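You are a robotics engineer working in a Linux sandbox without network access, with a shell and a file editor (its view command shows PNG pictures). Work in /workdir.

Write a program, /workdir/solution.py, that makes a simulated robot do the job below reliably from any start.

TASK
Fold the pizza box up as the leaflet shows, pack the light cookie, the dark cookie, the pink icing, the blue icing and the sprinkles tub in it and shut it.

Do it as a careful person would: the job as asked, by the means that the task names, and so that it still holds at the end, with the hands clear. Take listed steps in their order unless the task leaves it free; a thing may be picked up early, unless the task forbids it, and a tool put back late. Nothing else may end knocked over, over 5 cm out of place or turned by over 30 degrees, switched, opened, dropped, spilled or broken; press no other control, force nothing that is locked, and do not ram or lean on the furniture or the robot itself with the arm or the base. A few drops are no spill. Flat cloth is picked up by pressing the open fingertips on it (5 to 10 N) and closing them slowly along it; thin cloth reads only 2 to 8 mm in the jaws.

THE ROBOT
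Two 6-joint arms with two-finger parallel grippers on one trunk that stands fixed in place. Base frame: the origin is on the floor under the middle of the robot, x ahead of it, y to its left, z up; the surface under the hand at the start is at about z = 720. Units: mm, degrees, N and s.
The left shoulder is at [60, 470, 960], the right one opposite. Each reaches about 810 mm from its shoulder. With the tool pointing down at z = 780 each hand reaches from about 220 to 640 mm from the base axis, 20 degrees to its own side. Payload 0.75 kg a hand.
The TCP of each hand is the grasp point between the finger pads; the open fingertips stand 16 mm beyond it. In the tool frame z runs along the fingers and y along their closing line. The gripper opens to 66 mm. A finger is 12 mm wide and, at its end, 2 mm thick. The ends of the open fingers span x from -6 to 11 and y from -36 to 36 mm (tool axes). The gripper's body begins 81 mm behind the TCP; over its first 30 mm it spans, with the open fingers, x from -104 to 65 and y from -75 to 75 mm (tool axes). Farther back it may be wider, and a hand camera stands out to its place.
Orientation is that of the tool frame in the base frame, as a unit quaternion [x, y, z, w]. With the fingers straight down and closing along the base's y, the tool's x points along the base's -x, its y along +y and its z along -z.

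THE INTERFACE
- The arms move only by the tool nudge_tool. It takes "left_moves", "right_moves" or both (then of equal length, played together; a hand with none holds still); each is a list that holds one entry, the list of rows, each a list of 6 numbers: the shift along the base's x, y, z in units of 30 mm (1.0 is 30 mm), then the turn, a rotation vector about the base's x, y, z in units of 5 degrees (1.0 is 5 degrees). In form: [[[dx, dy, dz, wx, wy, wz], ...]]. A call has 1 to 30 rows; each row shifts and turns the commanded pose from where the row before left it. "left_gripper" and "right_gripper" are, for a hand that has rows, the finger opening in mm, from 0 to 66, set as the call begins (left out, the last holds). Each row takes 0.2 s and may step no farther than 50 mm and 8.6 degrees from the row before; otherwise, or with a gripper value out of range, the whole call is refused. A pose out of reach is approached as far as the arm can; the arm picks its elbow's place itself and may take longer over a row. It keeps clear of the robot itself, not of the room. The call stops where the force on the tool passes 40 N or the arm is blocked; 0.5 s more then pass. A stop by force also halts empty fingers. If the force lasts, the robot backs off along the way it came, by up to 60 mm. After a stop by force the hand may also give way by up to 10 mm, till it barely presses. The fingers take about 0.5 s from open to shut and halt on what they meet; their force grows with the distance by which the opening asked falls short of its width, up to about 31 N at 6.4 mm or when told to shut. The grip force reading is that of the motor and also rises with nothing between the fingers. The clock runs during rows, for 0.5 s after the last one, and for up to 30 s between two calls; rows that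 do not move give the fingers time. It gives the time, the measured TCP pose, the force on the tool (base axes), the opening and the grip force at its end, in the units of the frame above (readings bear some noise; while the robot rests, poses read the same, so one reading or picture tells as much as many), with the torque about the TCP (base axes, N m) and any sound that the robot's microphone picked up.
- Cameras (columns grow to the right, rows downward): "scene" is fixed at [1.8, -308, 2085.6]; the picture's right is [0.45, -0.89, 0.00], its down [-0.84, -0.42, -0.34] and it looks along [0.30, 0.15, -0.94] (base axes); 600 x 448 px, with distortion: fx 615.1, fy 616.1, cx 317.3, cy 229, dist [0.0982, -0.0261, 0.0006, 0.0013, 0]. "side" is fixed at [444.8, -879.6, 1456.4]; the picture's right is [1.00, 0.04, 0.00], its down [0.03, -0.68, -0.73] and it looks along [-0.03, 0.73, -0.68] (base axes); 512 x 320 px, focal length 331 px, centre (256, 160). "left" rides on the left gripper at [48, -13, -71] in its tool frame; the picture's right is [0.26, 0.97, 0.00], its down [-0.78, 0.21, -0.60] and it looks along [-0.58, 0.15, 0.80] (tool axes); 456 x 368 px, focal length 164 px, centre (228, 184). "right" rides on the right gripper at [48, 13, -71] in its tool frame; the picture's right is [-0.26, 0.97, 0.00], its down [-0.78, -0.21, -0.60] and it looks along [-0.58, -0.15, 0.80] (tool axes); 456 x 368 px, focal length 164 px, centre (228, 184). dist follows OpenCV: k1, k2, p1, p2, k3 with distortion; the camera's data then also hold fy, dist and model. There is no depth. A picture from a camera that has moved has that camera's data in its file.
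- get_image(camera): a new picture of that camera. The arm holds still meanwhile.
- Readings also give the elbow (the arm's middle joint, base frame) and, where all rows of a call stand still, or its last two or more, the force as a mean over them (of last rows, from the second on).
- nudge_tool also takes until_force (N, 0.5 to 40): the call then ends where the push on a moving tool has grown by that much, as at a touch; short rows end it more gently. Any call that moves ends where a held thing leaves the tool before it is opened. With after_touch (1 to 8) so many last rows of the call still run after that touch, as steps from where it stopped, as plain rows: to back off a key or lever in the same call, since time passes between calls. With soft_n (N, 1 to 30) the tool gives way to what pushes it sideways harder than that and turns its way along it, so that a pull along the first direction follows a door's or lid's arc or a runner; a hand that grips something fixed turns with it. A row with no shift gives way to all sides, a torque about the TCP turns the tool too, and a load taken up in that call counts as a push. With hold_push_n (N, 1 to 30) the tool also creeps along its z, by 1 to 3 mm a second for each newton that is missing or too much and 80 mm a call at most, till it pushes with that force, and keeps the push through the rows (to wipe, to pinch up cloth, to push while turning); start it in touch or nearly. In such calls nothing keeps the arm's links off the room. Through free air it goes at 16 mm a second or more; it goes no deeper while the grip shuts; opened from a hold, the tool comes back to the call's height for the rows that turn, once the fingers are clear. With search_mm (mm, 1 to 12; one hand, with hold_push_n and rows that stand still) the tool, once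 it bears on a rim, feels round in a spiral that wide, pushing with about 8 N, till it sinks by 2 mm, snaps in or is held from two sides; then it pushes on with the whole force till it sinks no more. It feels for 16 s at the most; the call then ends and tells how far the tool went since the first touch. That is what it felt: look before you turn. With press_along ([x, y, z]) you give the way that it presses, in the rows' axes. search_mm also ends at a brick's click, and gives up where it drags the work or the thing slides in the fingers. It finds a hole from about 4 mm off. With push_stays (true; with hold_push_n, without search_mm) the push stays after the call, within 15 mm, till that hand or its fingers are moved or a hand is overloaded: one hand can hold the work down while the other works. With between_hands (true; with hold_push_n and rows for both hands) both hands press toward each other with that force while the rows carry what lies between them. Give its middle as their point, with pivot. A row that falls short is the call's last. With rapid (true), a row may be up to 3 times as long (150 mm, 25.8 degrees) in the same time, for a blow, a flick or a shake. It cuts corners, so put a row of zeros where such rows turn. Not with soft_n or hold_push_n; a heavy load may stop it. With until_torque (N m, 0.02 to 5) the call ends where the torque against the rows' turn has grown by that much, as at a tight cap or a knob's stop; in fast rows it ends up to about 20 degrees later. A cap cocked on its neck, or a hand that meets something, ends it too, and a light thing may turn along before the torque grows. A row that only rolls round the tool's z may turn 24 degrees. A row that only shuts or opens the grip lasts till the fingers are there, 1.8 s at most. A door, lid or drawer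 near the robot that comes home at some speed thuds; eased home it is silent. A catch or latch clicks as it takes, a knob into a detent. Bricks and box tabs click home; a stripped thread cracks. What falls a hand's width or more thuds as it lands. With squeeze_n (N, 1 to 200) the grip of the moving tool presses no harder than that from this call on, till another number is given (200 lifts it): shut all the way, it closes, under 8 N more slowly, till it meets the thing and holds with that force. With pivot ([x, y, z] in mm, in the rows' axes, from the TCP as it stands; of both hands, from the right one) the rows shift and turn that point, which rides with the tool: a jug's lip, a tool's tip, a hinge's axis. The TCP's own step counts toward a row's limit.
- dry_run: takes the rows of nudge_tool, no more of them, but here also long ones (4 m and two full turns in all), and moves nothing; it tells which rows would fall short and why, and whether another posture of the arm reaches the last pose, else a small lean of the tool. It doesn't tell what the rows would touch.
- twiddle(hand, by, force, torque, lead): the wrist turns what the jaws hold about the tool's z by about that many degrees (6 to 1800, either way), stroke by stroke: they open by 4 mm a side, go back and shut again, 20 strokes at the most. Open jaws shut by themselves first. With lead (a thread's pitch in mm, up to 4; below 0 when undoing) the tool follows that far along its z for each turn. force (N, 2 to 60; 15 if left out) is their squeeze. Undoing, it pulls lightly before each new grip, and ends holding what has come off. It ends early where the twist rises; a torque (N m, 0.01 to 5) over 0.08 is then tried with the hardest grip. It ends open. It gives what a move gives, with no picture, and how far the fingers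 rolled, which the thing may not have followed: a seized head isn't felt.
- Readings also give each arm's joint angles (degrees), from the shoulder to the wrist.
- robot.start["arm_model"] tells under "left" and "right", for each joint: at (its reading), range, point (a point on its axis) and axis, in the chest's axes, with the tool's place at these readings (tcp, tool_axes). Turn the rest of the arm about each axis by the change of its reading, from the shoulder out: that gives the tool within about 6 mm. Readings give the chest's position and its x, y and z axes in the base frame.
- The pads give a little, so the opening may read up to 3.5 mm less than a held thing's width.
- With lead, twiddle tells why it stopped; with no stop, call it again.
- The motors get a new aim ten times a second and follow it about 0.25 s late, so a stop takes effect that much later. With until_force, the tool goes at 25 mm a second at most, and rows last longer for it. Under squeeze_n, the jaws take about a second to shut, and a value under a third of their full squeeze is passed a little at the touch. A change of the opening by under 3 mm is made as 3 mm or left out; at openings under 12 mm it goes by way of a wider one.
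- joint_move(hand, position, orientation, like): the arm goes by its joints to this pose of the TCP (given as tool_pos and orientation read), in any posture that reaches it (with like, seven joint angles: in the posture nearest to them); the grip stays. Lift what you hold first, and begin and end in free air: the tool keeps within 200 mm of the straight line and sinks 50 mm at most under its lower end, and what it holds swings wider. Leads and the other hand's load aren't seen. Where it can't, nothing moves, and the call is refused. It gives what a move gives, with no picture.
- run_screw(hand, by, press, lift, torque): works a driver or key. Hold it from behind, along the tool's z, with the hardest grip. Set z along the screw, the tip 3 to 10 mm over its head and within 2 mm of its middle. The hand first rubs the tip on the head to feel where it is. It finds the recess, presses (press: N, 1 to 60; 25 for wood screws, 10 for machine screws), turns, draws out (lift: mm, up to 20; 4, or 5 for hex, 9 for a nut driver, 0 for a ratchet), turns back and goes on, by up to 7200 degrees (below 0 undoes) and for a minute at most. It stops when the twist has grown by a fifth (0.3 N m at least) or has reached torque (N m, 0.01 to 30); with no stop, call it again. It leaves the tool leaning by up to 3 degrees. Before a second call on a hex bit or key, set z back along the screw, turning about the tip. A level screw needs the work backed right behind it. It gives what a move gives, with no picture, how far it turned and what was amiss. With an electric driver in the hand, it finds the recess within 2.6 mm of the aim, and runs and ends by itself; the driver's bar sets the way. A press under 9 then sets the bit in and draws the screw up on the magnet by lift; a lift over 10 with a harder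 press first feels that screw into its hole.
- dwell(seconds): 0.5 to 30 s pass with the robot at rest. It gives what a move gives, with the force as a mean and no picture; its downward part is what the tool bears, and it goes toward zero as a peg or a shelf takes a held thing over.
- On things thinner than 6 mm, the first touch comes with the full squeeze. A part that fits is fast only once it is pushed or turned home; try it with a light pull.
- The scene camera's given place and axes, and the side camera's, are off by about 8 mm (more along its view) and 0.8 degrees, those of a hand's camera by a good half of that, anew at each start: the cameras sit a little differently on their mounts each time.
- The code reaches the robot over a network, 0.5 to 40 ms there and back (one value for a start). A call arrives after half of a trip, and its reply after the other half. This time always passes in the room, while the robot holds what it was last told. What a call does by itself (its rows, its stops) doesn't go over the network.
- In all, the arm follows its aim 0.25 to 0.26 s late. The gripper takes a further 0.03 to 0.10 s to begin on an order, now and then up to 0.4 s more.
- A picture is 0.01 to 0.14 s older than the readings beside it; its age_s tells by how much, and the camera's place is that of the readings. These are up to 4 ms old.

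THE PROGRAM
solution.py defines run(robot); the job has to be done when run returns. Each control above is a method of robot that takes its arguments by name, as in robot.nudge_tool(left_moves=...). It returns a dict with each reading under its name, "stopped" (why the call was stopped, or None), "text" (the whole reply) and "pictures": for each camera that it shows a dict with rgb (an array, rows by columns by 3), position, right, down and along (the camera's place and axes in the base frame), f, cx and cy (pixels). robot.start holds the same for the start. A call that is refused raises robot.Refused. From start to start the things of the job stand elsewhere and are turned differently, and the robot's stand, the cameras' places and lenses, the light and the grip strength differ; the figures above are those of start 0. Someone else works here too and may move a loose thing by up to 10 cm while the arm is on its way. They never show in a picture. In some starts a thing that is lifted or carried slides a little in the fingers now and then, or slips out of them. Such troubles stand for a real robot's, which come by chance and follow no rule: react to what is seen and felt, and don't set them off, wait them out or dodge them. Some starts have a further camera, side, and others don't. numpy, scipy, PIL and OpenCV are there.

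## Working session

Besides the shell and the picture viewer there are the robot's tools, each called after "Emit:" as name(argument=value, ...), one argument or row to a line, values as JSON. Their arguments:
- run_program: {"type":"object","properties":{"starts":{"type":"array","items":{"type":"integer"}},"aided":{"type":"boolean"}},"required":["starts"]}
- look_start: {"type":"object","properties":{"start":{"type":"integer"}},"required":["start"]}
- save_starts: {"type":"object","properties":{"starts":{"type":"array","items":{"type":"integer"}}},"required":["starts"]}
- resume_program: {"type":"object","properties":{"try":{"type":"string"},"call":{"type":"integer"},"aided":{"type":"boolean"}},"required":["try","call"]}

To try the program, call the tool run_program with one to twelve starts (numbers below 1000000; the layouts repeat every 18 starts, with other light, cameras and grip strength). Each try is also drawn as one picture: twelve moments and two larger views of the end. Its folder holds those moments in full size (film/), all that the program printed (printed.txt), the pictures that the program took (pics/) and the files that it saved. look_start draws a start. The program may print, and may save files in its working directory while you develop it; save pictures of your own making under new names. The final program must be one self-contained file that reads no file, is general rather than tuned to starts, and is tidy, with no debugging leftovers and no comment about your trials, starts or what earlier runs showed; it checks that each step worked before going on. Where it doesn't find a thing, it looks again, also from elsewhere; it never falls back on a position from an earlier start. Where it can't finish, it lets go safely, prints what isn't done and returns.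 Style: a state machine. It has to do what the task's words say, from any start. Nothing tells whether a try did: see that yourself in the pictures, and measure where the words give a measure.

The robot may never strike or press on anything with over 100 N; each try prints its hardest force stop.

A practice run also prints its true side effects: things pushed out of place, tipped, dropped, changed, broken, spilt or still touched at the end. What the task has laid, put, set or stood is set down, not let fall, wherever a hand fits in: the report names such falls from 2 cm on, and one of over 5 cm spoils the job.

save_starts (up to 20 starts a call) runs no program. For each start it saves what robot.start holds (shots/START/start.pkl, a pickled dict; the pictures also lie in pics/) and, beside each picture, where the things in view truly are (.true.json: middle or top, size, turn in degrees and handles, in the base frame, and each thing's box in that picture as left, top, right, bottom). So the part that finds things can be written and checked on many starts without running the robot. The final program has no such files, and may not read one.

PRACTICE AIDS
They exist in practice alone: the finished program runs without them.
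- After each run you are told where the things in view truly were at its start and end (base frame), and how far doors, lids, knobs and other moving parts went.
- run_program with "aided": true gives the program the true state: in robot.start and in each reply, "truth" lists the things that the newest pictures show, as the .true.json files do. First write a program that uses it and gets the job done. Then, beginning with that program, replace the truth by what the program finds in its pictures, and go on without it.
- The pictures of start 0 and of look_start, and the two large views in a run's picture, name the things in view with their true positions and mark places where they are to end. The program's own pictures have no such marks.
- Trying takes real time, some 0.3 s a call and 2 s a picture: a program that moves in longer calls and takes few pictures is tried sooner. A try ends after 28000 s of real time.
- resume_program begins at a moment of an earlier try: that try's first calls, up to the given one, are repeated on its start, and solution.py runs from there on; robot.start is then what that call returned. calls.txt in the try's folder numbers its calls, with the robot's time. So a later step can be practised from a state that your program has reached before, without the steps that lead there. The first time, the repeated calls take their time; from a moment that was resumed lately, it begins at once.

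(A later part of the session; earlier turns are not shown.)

```bash
cd /workdir; ls runs/002_start0 runs/002_start0/*/; cut -c1-900 runs/002_start0/printed.txt; cat runs/002_start0/calls.txt | cut -c1-200
```

```text
runs/002_start0:
calls.txt
film
film.png
log.pkl
pics
printed.txt
solution.py

runs/002_start0/film/:
00_0s.png
01_0s.png
02_4s.png
03_4s.png
04_4s.png
05_10s.png
06_10s.png
07_16s.png
08_16s.png
09_16s.png
10_21s.png
11_21s.png

runs/002_start0/pics/:
000_left.json
000_left.png
000_right.json
000_right.png
000_scene.json
000_scene.png
000_side.json
000_side.png
002_scene.json
002_scene.png
003_side.json
003_side.png
007_right.json
007_right.png
010_right.json
010_right.png
012_right.json
012_right.png
015_right.json
015_right.png
016_left.json
016_left.png
017_side.json
017_side.png
019_right.json
019_right.png
020_left.json
020_left.png
021_side.json
021_side.png
023_right.json
023_right.png
024_left.json
024_left.png
025_side.json
025_side.png
/workdir/runs/002_start0 ['.link', 'solution.py', 'printed.txt', 'pics']
['Refused', 'start']
left cmd [ 350.  330. 1020.] err [ 2.7 -1.7 -3. ] [0.3 0.9 0.2] F [13.2, -8.0, 2.6] q [25.7, -5.1, 0.0, 104.2, 0.2, 81.9, 25.9] None 4.1
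right cmd [ 420. -620. 1020.] err [-1.2  1.2  2.7] [1.  0.2 0.1] F [-12.2, 5.5, -6.2] q [-22.9, 6.2, 0.0, 89.4, 0.9, 85.0, -23.2] None 4.1
clock: 4.1
left_tool_pos: [352.7, 328.3, 1017.0]
left_orientation: [-0.002, 1.0, 0.003, -0.008]
left_ft_force: [13.2, -8.0, 2.6]
left_moment: [0.09, 0.08, 0.03]
left_finger_gap: 66.0
left_finger_force: 0.1
left_joint angles: [25.7, -5.1, 0.0, 104.2, 0.2, 81.9, 25.9]
left_elbow: [89.1, 455.9, 1263.9]
right_tool_pos: [418.8, -618.8, 1022.7]
right_orientation: [-0.001, 1.0, 0.009, -0.002]
right_ft_force: [-12.2, 5.5, -6.2]
right_moment: [-0.18, -0.15, -0.05]
right_finger_gap: 66.0
right_finger_force: 0.1
right_joint angles: [-22.9, 6.2, 0.0, 89.4, 0.9, 85.0, -23.2]
right_elbow: [143.9, -506.0, 1251.9]
left joints allow a turn about the tool's z of: [200.0, -150.0]
right joints allow a turn about the tool's z of: [190.0, -150.0]
chest position: [0.3, -0.0, 960.1]
chest axes: [[1.0, 0.0, 0.0], [0.0, 1.0, 0.0], [0.0, 0.0, 1.0]]
['stopped', 'text', 'clock', 'left_tool_pos', 'left_orientation', 'left_ft_force', 'left_moment', 'left_finger_gap', 'left_finger_force', 'left_joint angles', 'left_elbow', 'right_tool_pos', 'right_orientation', 'right_ft_force', 'right_moment', 'right_finger_gap', 'right_finger_force', 'right_joint angles', 'right_elbow', "left joints allow a turn about the tool's z of", "right joints allow a turn about the tool's z of", 'chest position', 'chest axes', 'truth', 'pictures'] []
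taken
['stopped', 'text', 'taken', 'truth', 'pictures'] ['scene']
left cmd [ 350.  330. 1020.] err [ 2.6 -1.6 -3.1] [0.3 0.9 0.2] F [12.2, -6.6, 2.8] q [25.7, -5.2, 0.0, 104.3, 0.2, 81.9, 25.9] None 4.9
right cmd [ 420. -620. 1020.] err [-1.   1.2  2.9] [1.1 0.  0.1] F [-11.5, 6.7, -6.1] q [-23.0, 6.2, 0.0, 89.3, 1.0, 85.0, -23.3] None 4.9
left cmd [ 350.  330. 1020.] err [ 2.5 -1.5 -3.1] [0.3 0.9 0.3] F [11.6, -6.4, 1.9] q [25.7, -5.2, 0.0, 104.3, 0.2, 81.9, 25.9] None 5.6
right cmd [ 420. -620. 1020.] err [-0.9  1.1  3. ] [1.1 0.  0.1] F [-9.9, 5.2, -5.4] q [-23.0, 6.2, 0.0, 89.3, 1.0, 85.0, -23.3] None 5.6
right cmd [ 300. -330.  950.] err [ 1.  -0.3  8.7] [ 0.7 -0.5 -0.1] F [4.7, 2.0, 6.8] q [29.8, -12.0, 0.0, 123.0, 0.5, 68.3, 29.6] None 8.3
right cmd [ 340. -160.  900.] err [-2.8 -3.7  3.8] [ 0.3 -0.3  0. ] F [-9.5, -10.4, -2.4] q [47.9, 16.1, 0.0, 99.2, 0.1, 64.3, 47.7] None 10.3
right cmd [ 560. -200.  930.] err [-5.9 -0.5 -0.6] [0.5 0.5 0.4] F [-15.7, -9.7, -3.0] q [32.1, 32.5, 0.0, 69.7, -11.1, 61.3, 35.6] None 12.4
left cmd [400. 150. 900.] err [-2.7  6.   1.9] [-0.1  1.5  0.5] F [-11.0, 10.6, 0.6] q [42.5, 25.5, 0.0, 84.6, 1.1, 70.9, -47.5] None 15.7
right cmd [ 400. -100.  900.] err [ 1.7 -0.5  4.5] [ 0.7 -0.5 -0.1] F [-2.0, -2.6, 2.8] q [47.2, 32.3, 0.0, 72.6, 0.1, 74.2, 47.2] None 15.7
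left cmd [400.  40. 900.] err [20.2 30.  -0.2] [1.1 1.1 1.6] F [14.9, -13.8, 6.2] q [48.0, 42.6, 0.0, 55.3, 0.0, 83.8, -40.4] stopped in row 4 (left hand): the force on the tool passed its limit at 40 N (the readings are from after the stop) (hand on the other arm); the commanded pose is now the measured one 17.4
right cmd [ 400. -100.  900.] err [ 20.5 -23.4   3. ] [-1.1 -1.  -3. ] F [0.9, -2.5, -3.1] q [44.5, 32.4, 0.0, 72.8, -1.6, 74.9, 47.9] stopped in row 4 (left hand): the force on the tool passed its limit at 40 N (the readings are from after the stop) (hand on the other arm); the commanded pose is now the measured one 17.4
left cmd [400.  40. 900.] err [ 9.5 24.  -3. ] [ 1.4  1.5 -2.6] F [-0.4, -7.0, -0.1] q [49.2, 42.4, 0.0, 56.1, 0.3, 83.5, -43.5] None 20.5
right cmd [ 400. -100.  900.] err [ 28.  -30.7   2.5] [ 0.7  0.7 -7.5] F [-0.7, -10.8, -3.1] q [42.2, 32.4, 0.0, 72.9, 1.1, 74.8, -40.5] None 20.5
{'stopped': None, 'text': 'right hand would fall short: row 1, 2 (row 1: joint 2 at its end (1 is at the shoulder); short by 191.0 mm and 0.0 degrees; no clear posture reaches the last pose from here)', 'right hand would fall short': 'row 1, 2 (row 1: joint 2 at its end (1 is at the shoulder); short by 191.0 mm and 0.0 degrees; no clear posture reaches the last pose from here)', 'truth': [{'name': 'pizza box', 'centre': [364.0, -161.0, 721.0], 'size': [183.0, 193.0, 3.0], 'yaw': 161.0, 'tilt': 0, 'foot_top_z': [720.0, 723.0]}, {'name': 'light cookie', 'centre': [333.0, 193.0, 732.0], 'size': [54.0, 54.0, 16.0], 'yaw': -90.0, 'tilt': 0, 'foot_top_z': [724.0, 740.0]}, {'name': 'pizza box inside', 'top': [363.0, -163.0, 723.0], 'size': [156.0, 156.0], 'yaw': 161.0}, {'name': 'dark cookie', 'centre': [345.0, 117.0, 732.0], 'size': [54.0, 54.0, 16.0], 'yaw': -70.0, 'tilt':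 0, 'foot_top_z': [7
1 4.1 s nudge_tool
2 4.2 s get_image
3 4.2 s get_image
4 4.9 s nudge_tool
5 5.6 s nudge_tool
6 8.3 s nudge_tool
7 8.4 s get_image
8 10.3 s nudge_tool
9 10.3 s get_image
10 12.4 s nudge_tool
11 12.4 s get_image
12 15.7 s nudge_tool
13 15.7 s get_image
14 15.7 s get_image
15 15.7 s get_image
16 17.4 s nudge_tool
17 17.4 s get_image
18 17.4 s get_image
19 17.4 s get_image
20 20.5 s nudge_tool
21 20.5 s get_image
22 20.6 s get_image
23 20.6 s get_image
24 20.6 s dry_run
```

View /workdir/runs/002_start0/film.png

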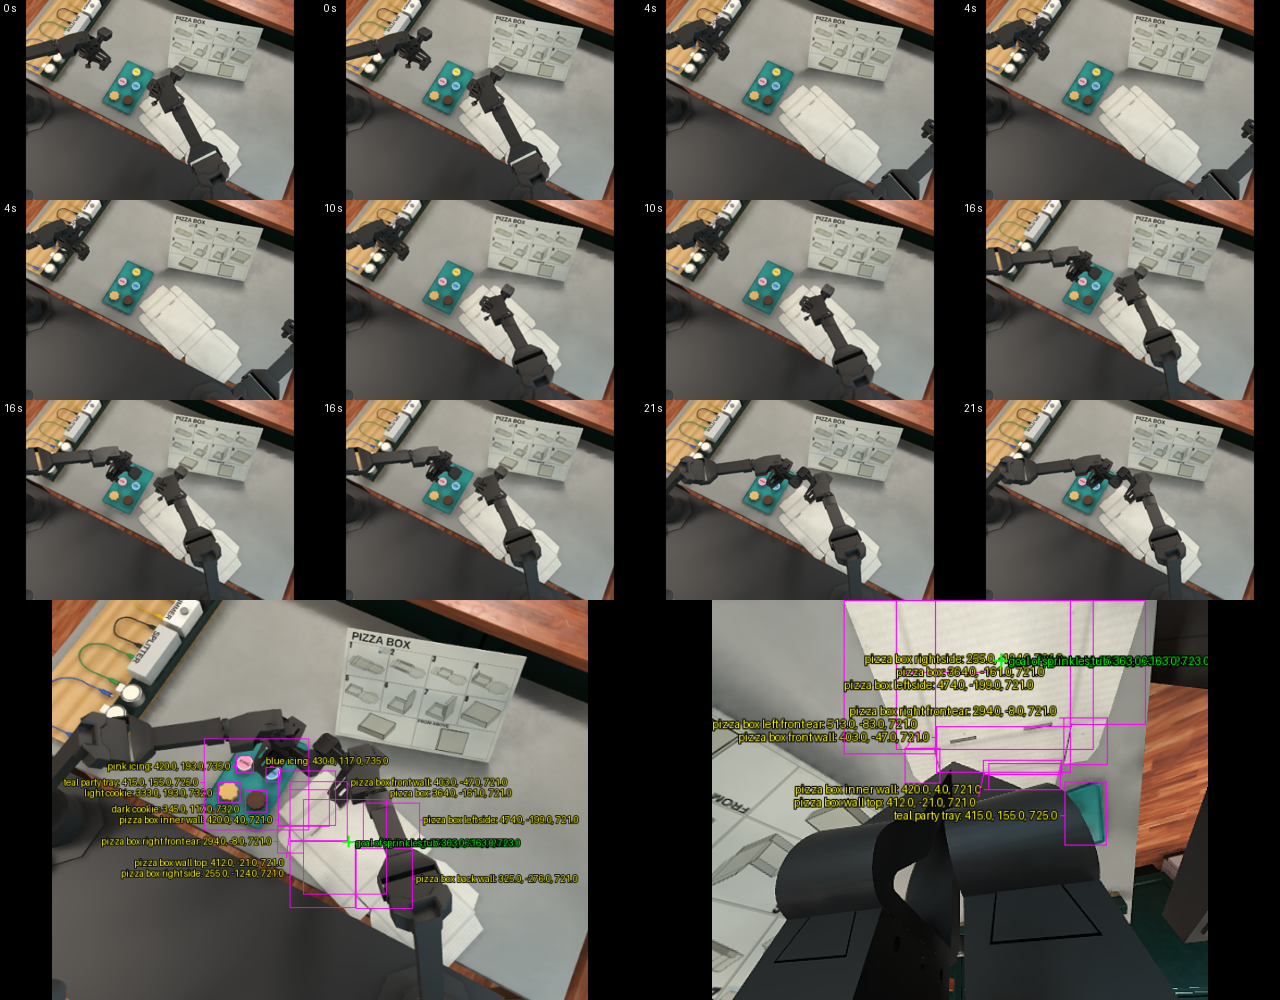

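```bash
cd /workdir; cat > dev/mont.py <<'E'
import sys,glob
from PIL import Image, ImageDraw
def mont(files,out='tmp/a.png',cols=2,w=912):
    ims=[Image.open(f).convert('RGB') for f in files]
    ims=[im.resize((w,int(im.height*w/im.width)),Image.LANCZOS) for im in ims]
    h=max(im.height for im in ims); rows=(len(ims)+cols-1)//cols
    W=Image.new('RGB',(w*cols,h*rows))
    for j,(im,f) in enumerate(zip(ims,files)):
        d=ImageDraw.Draw(im); d.rectangle((0,0,110,12),fill=0); d.text((2,0),f.split('/')[-1],fill=(255,255,0))
        W.paste(im,((j%cols)*w,(j//cols)*h))
    W.save(out)
if __name__=='__main__':
    mont(sys.argv[4:],sys.argv[1],int(sys.argv[2]),int(sys.argv[3]))
E
P=runs/002_start0/pics; python3 dev/mont.py tmp/a.png 2 912 $P/002_scene.png $P/007_right.png $P/010_right.png $P/012_right.png;  python3 dev/mont.py tmp/b.png 2 912 $P/015_right.png $P/016_left.png $P/019_right.png $P/020_left.png $P/017_side.png $P/025_side.png
```

```text
(no output)
```

View /workdir/tmp/a.png

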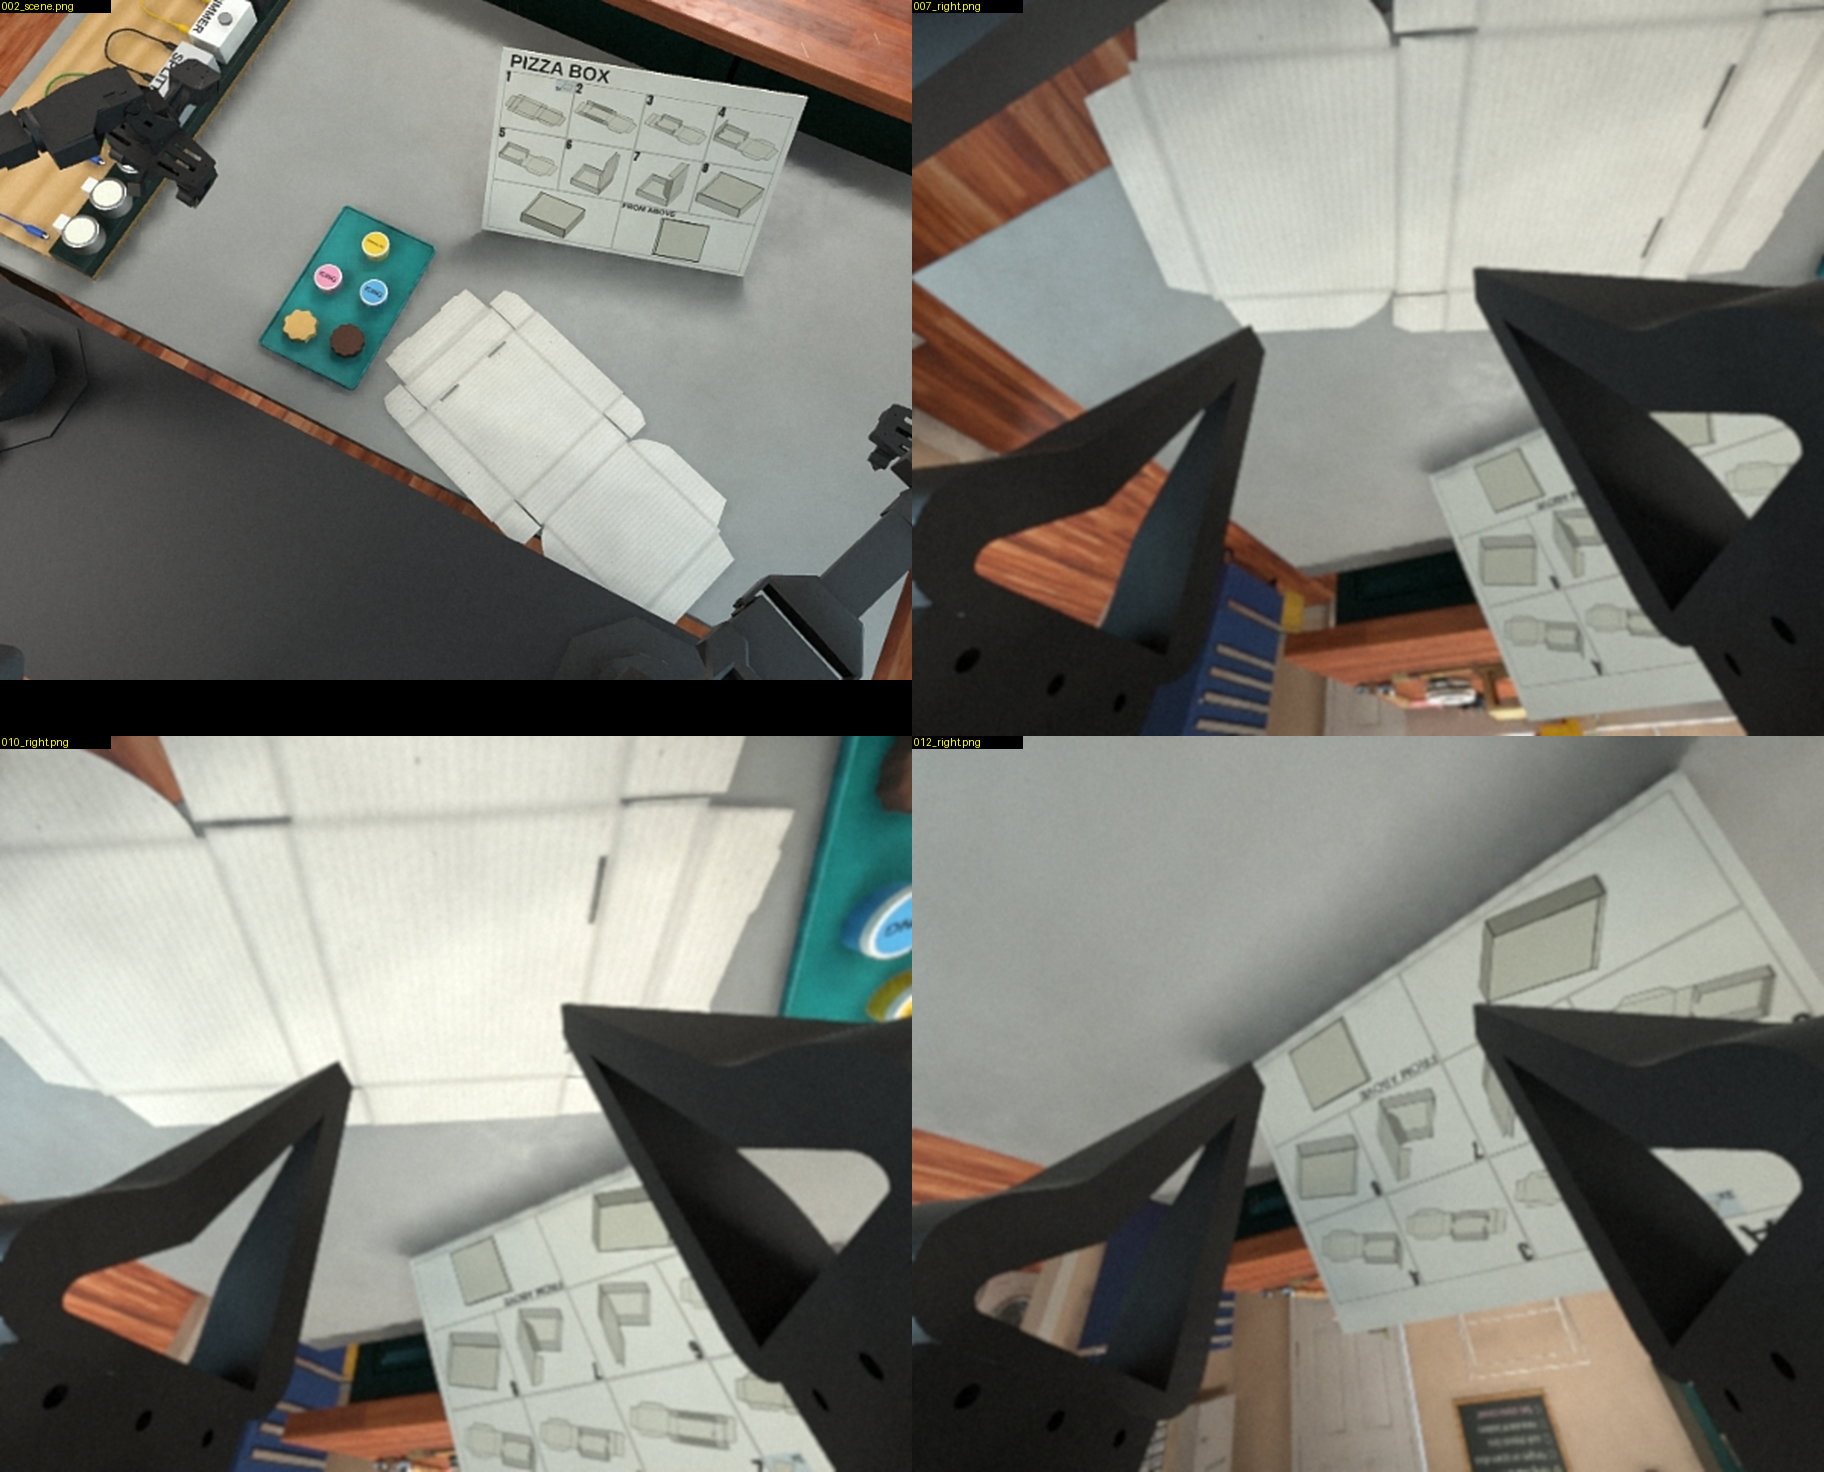

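View /workdir/tmp/b.png

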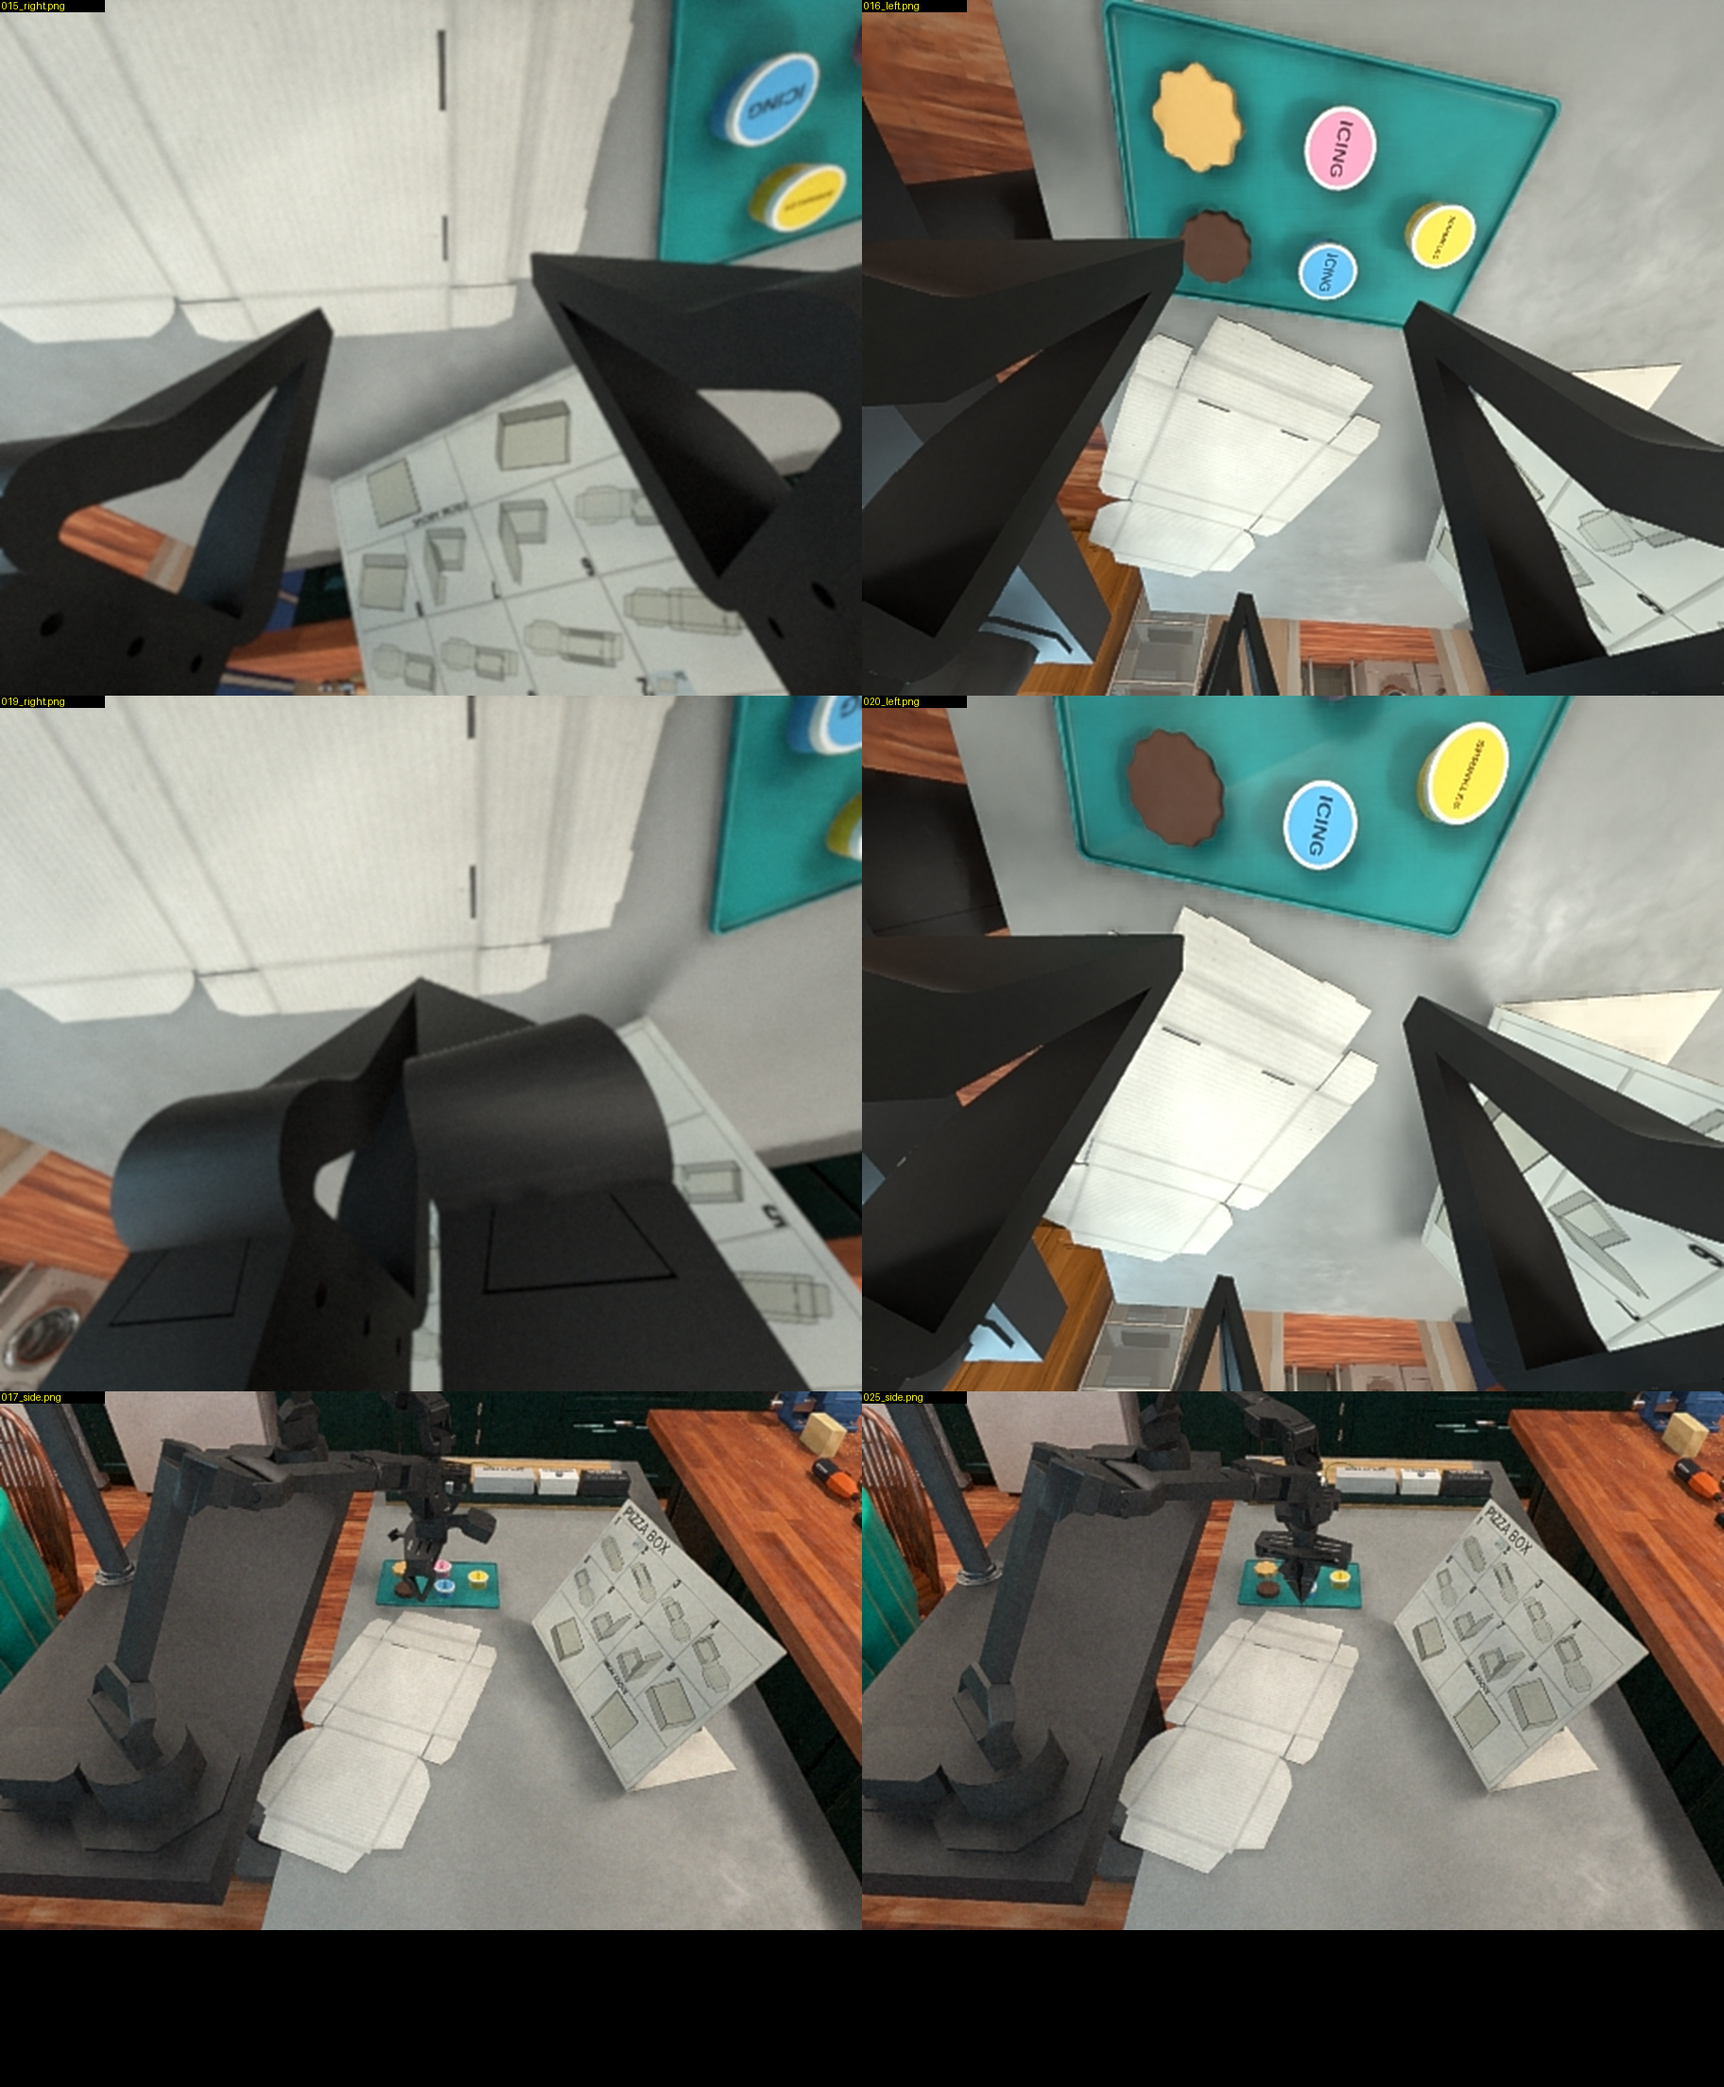

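```bash
cd /workdir; cat > dev/cam0.py <<'E'
import numpy as np, json, cv2
from scipy.spatial.transform import Rotation as Rot
np.set_printoptions(suppress=True, precision=2, linewidth=200)
def load(f):
    d=json.load(open(f.replace('.png','.json'))); d['rgb']=cv2.imread(f)[:,:,::-1].copy(); return d
def camR(d):
    R=np.array([d['right'],d['down'],d['along']],float).T
    u,s,vt=np.linalg.svd(R); return u@vt
def proj(d,P,R=None,t=None):
    R=camR(d) if R is None else R; t=np.array(d['position']) if t is None else t
    c=(P-t)@R; x=c[...,0]/c[...,2]; y=c[...,1]/c[...,2]
    if 'dist' in d:
        k1,k2,p1,p2,k3=d['dist']; r2=x*x+y*y; g=1+k1*r2+k2*r2*r2+k3*r2**3
        x,y=x*g+2*p1*x*y+p2*(r2+2*x*x),y*g+p1*(r2+2*y*y)+2*p2*x*y
    return np.stack([d['f']*x+d['cx'],d.get('fy',d['f'])*y+d['cy']],-1)
E
cat > tmp/r.py <<'E'
import sys; sys.path.insert(0,'dev')
from cam0 import *
def show(f,x0,y0,x1,y1,s,out):
    im=cv2.imread(f)[y0:y1,x0:x1]; im=cv2.resize(im,None,fx=s,fy=s,interpolation=cv2.INTER_CUBIC); cv2.imwrite(out,im)
def rect(d,c,yaw,s=2.5):
    a=np.radians(yaw); R=np.array([[np.cos(a),-np.sin(a),0],[np.sin(a),np.cos(a),0],[0,0,1]])
    X,Y=np.meshgrid(np.arange(-160,160,1/s),np.arange(-220,400,1/s),indexing='ij')
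    P=np.stack([X,Y,0*X],-1)@R.T+c
    uv=proj(d,P).astype(np.float32)-0.5
    return cv2.remap(d['rgb'],uv[...,0],uv[...,1],cv2.INTER_CUBIC)
o=[rect(load(f'runs/002_start0/pics/{n}.png'),np.array([364,-161,723]),161,2) for n in ['002_scene','000_right','016_left']]
cv2.imwrite('tmp/a.png',np.vstack(o)[:,:,::-1])
E
python3 tmp/r.py
```

```text
(no output)
```

View /workdir/tmp/a.png

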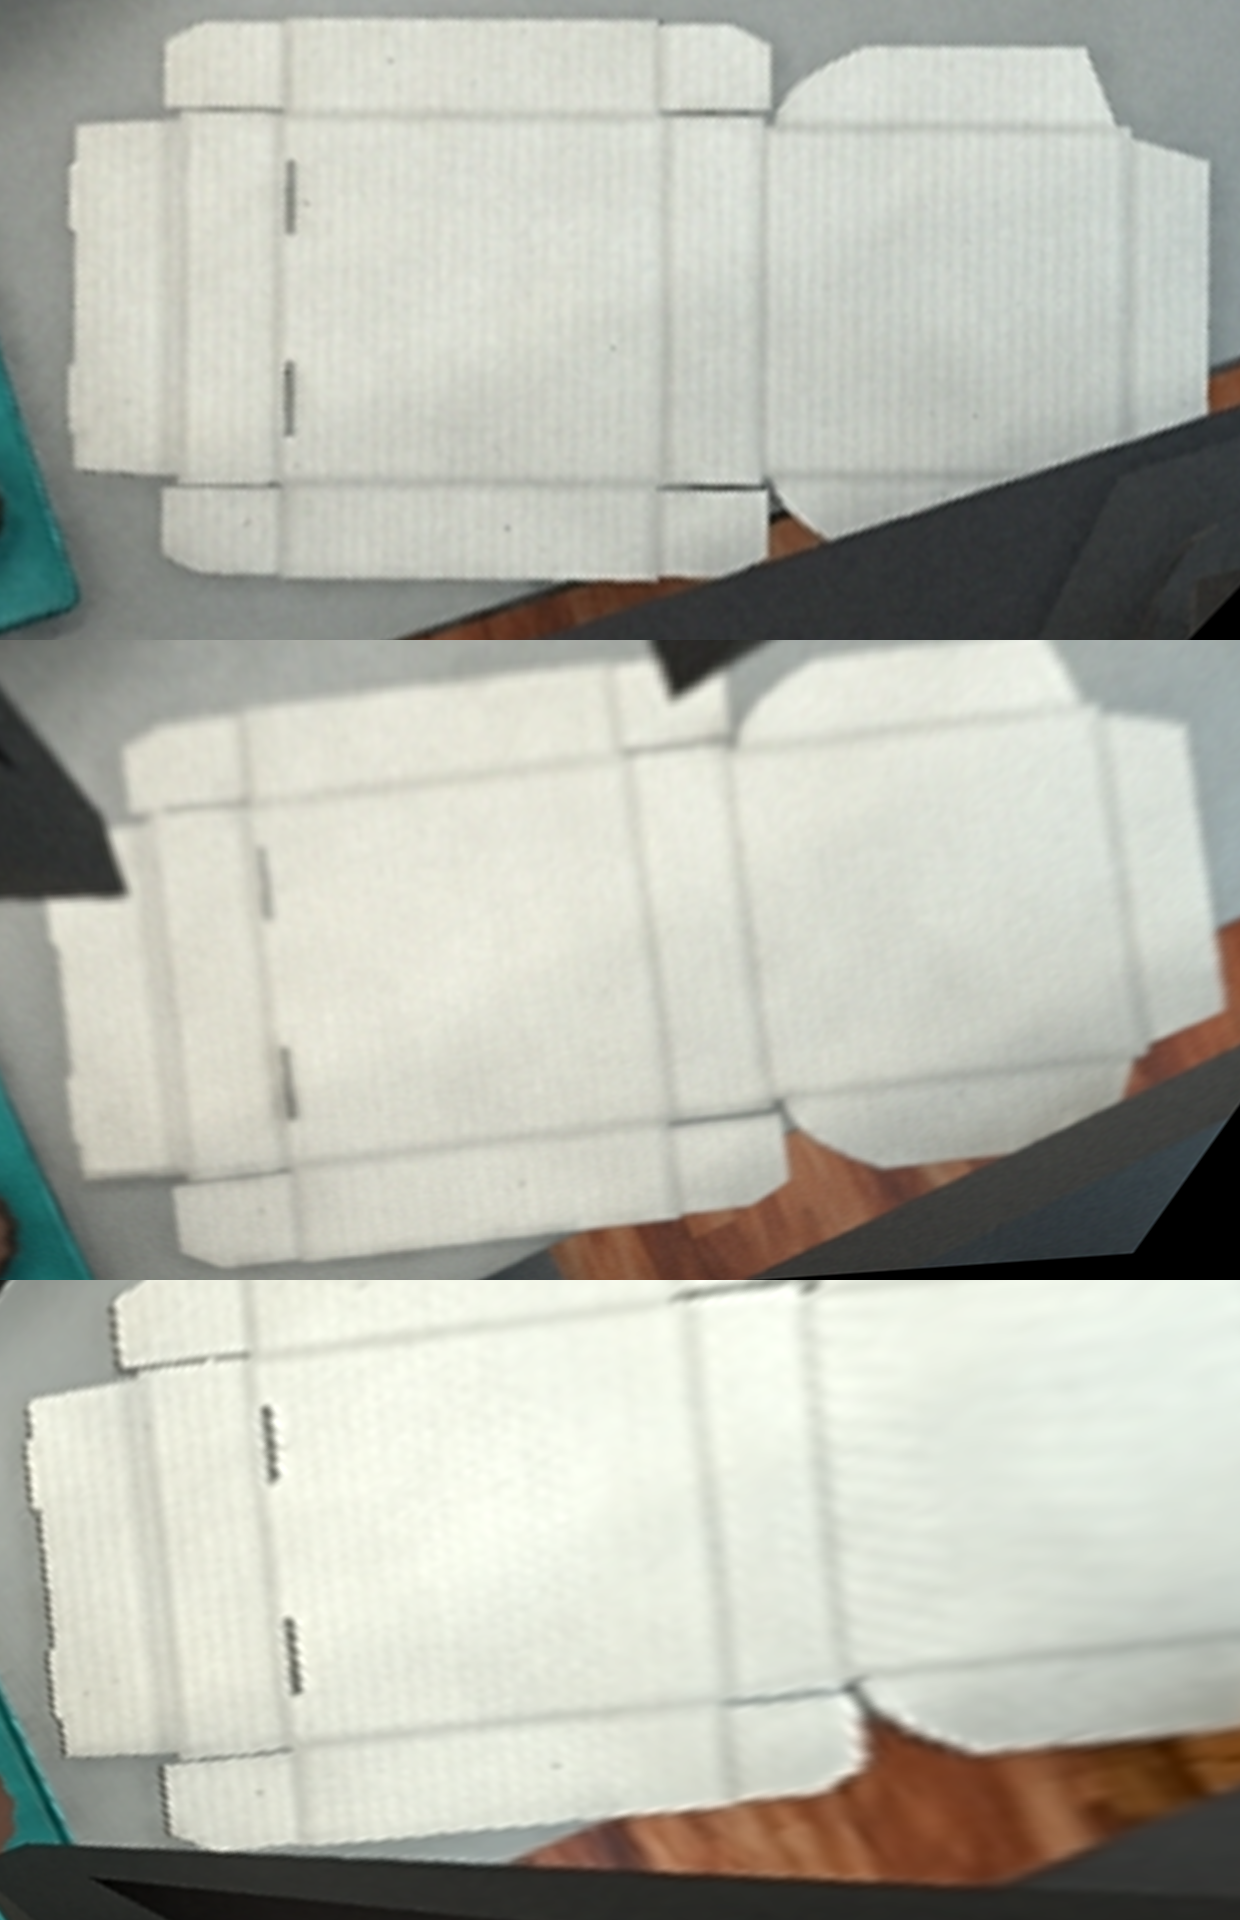

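```bash
cd /workdir; cat > dev/base1.py <<'E'
import numpy as np, pickle, time
from scipy.spatial.transform import Rotation as Rot
np.set_printoptions(suppress=True, precision=1, linewidth=220)
A = lambda *a: np.array(a, float)
def rv(*v): return Rot.from_rotvec(np.radians(np.ravel(v))).as_matrix()
def logv(R): return np.degrees(Rot.from_matrix(R).as_rotvec())
DOWN = np.diag([-1., 1., -1.])
TIP = 16.
SH = {'left': A(60, 470, 960), 'right': A(60, -470, 960)}
def ik(h, p, R):
    w = p - 199.8 * R[:, 2] - SH[h]
    q1 = np.arctan2(w[1], w[0]); r = np.hypot(w[0], w[1]); d = np.hypot(r, w[2])
    a, b = 305.94, 300.
    if d > a + b: return None
    el = np.arctan2(w[2], r) + np.arccos((a * a + d * d - b * b) / (2 * a * d))
    e = a * A(np.cos(el), np.sin(el))
    q2 = 90 - np.degrees(el) - 11.31
    pitch = -np.degrees(np.arctan2(w[2] - e[1], r - e[0]))
    q4 = pitch + 90 - q2
    F = rv(0, 0, np.degrees(q1)) @ rv(0, pitch, 0)
    M = F.T @ R @ np.array([[0, 0, -1], [0, 1, 0], [1, 0, 0.]])
    q5, q6, q7 = Rot.from_matrix(M).as_euler('XYX', degrees=True)
    s = 1 if h == 'right' else -1
    return A(s * np.degrees(q1), q2, q4, s * q5, q6, s * q7)
class Bot:
    def __init__(s, robot):
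        s.r = robot; s.last = robot.start; s.log = []; s.n = 0
        s.cmd = {h: s.meas(h) for h in ('left', 'right')}
        s.gap = {h: s.last[h + '_finger_gap'] for h in s.cmd}
    def meas(s, h):
        return np.array(s.last[h + '_tool_pos'], float), Rot.from_quat(s.last[h + '_orientation']).as_matrix()
    def path(s, step=30, turn=7, quiet=False, **kw):
        tg = {h: kw.pop(h) for h in ('left', 'right') if h in kw}
        m = len(next(iter(tg.values())))
        rows = {h: [] for h in tg}
        for k in range(m):
            n = 1
            for h in tg:
                (p, R), (p0, R0) = tg[h][k], s.cmd[h]
                n = max(n, int(np.ceil(np.linalg.norm(p - p0) / step)), int(np.ceil(np.linalg.norm(logv(R @ R0.T)) / turn)))
            for h in tg:
                (p, R), (p0, R0) = tg[h][k], s.cmd[h]
                rows[h] += [[float(x) for x in np.r_[(p - p0) / 30 / n, logv(R @ R0.T) / 5 / n]]] * n
                s.cmd[h] = (np.array(p, float), R)
        N = len(next(iter(rows.values())))
        for k in range(0, N, 30):
            s.last = s.r.nudge_tool(**kw, **{h + '_moves': [rows[h][k:k + 30]] for h in tg}); s.n += 1
            if s.last['stopped']:
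                for h in tg: s.cmd[h] = s.meas(h)
                break
        if not quiet:
            for h in tg:
                p, R = s.meas(h)
                print(s.n, h, 'tip', p + TIP * R[:, 2], 'err', p - s.cmd[h][0], logv(R @ s.cmd[h][1].T), 'F', s.last[h + '_ft_force'], 'gap', s.last[h + '_finger_gap'], s.last[h + '_finger_force'], s.last['stopped'] or '', s.last.get('sound', ''))
            s.truth()
        return s.last
    def move(s, **kw):
        for h in ('left', 'right'):
            if h in kw: kw[h] = [kw[h]]
        return s.path(**kw)
    def shift(s, h, d, **kw):
        return s.move(**{h: (s.cmd[h][0] + d, s.cmd[h][1])}, **kw)
    def truth(s):
        T = {t['name']: t for t in s.last.get('truth', [])}
        if 'pizza box' in T:
            b = T['pizza box']
            print('      box', b['centre'], b['yaw'], b['tilt'], {n[10:]: t['now'] for n, t in T.items() if 'now' in t and abs(t['now']) > 0.5})
    def pic(s, *cams):
        for cam in cams:
            r = s.r.get_image(camera=cam); s.n += 1; s.log.append((s.last, r))
def tip(p, R, y=0): return (np.array(p, float) - TIP * R[:, 2] - y * R[:, 1], R)
E
cat > tmp/t.py <<'E'
import sys; sys.path.insert(0,'dev')
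from base1 import *
import pickle
d=pickle.load(open('shots/0/start.pkl','rb'))
for h in ['left','right']:
    print(ik(h,A(*d[h+'_tool_pos']),Rot.from_quat(d[h+'_orientation']).as_matrix()),d[h+'_joint angles'])
print(ik('right',A(560,-200,930),rv(0,-20,0)@DOWN))
RL=rv(0,0,-62)@rv(0,-35,0)@DOWN
print(ik('left',*tip(A(358,-90,723),RL)))
for t in [0,20,30,45]:
  print(ik('right',*tip(A(205,-180,720),rv(0,-t,0)@rv(0,0,90)@DOWN)),ik('right',*tip(A(510,-180,720),rv(0,t,0)@rv(0,0,90)@DOWN)))
E
python3 tmp/t.py
```

```text
[39.9  4.7 91.9 -0.  83.9 39.8] [39.9, 4.9, 0.0, 91.7, 0.0, 84.0, 39.8]
[52.1 17.7 71.3  0.  91.7 52.1] [52.1, 17.9, 0.0, 71.1, 0.1, 91.8, 52.0]
[ 32.   33.4  68.1 -11.9  61.9  36.1]
[62.  53.8 75.2  0.1 16.  -0.1]
[ 63.4  26.3 126.4   0.   27.3 -26.6] [ 32.8  53.8  67.    0.   59.3 -57.2]
[ 76.2  26.5 131.8 -50.7  25.4  33.2] [ 29.   74.2  27.5   9.6  95.8 -61.5]
[ 82.7  29.3 132.6 -67.2  32.5  55.1] None
[ 91.5  36.4 131.3 -76.6  46.6  73. ] None
```

```bash
cd /workdir; cat dev/base1.py > solution.py; cat >> solution.py <<'E'
def run(robot):
    b = Bot(robot)
    RL = rv(0,0,-62)@rv(0,-35,0)@DOWN
    RR = rv(0,15,0)@rv(0,0,-90)@DOWN
    b.move(right=tip(A(515,-200,850),RR,33), left=tip(A(340,0,950),RL), left_gripper=0)
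    b.move(right=tip(A(515,-200,745),RR,33), left=tip(A(340,-95,750),RL))
    b.pic('right','left','side')
    b.shift('left',A(0,0,-36),step=5)
    b.shift('right',A(0,0,-28),step=5)
    b.pic('right','left','side')
    for k in range(5):
        b.shift('right',A(-5,0,0),step=5)
    b.pic('right','left','side')
    hinge=A(449.5,-200,721.5)
    for a in [10,20,30,45,60,75,90]:
        r=41
        b.move(right=tip(hinge+r*A(np.cos(np.radians(a)),0,np.sin(np.radians(a)))-A(0,0,5),RR,33),step=4)
        if a in (20,45,90): b.pic('right','left','side')
    b.shift('right',A(20,0,0),step=5)
    b.shift('right',A(0,0,80))
    b.pic('right','left','side')
    robot.dwell(seconds=5)
    b.shift('left',A(0,0,80))
    pickle.dump(b.log, open('log.pkl', 'wb'))
E
```

```text
(no output)
```

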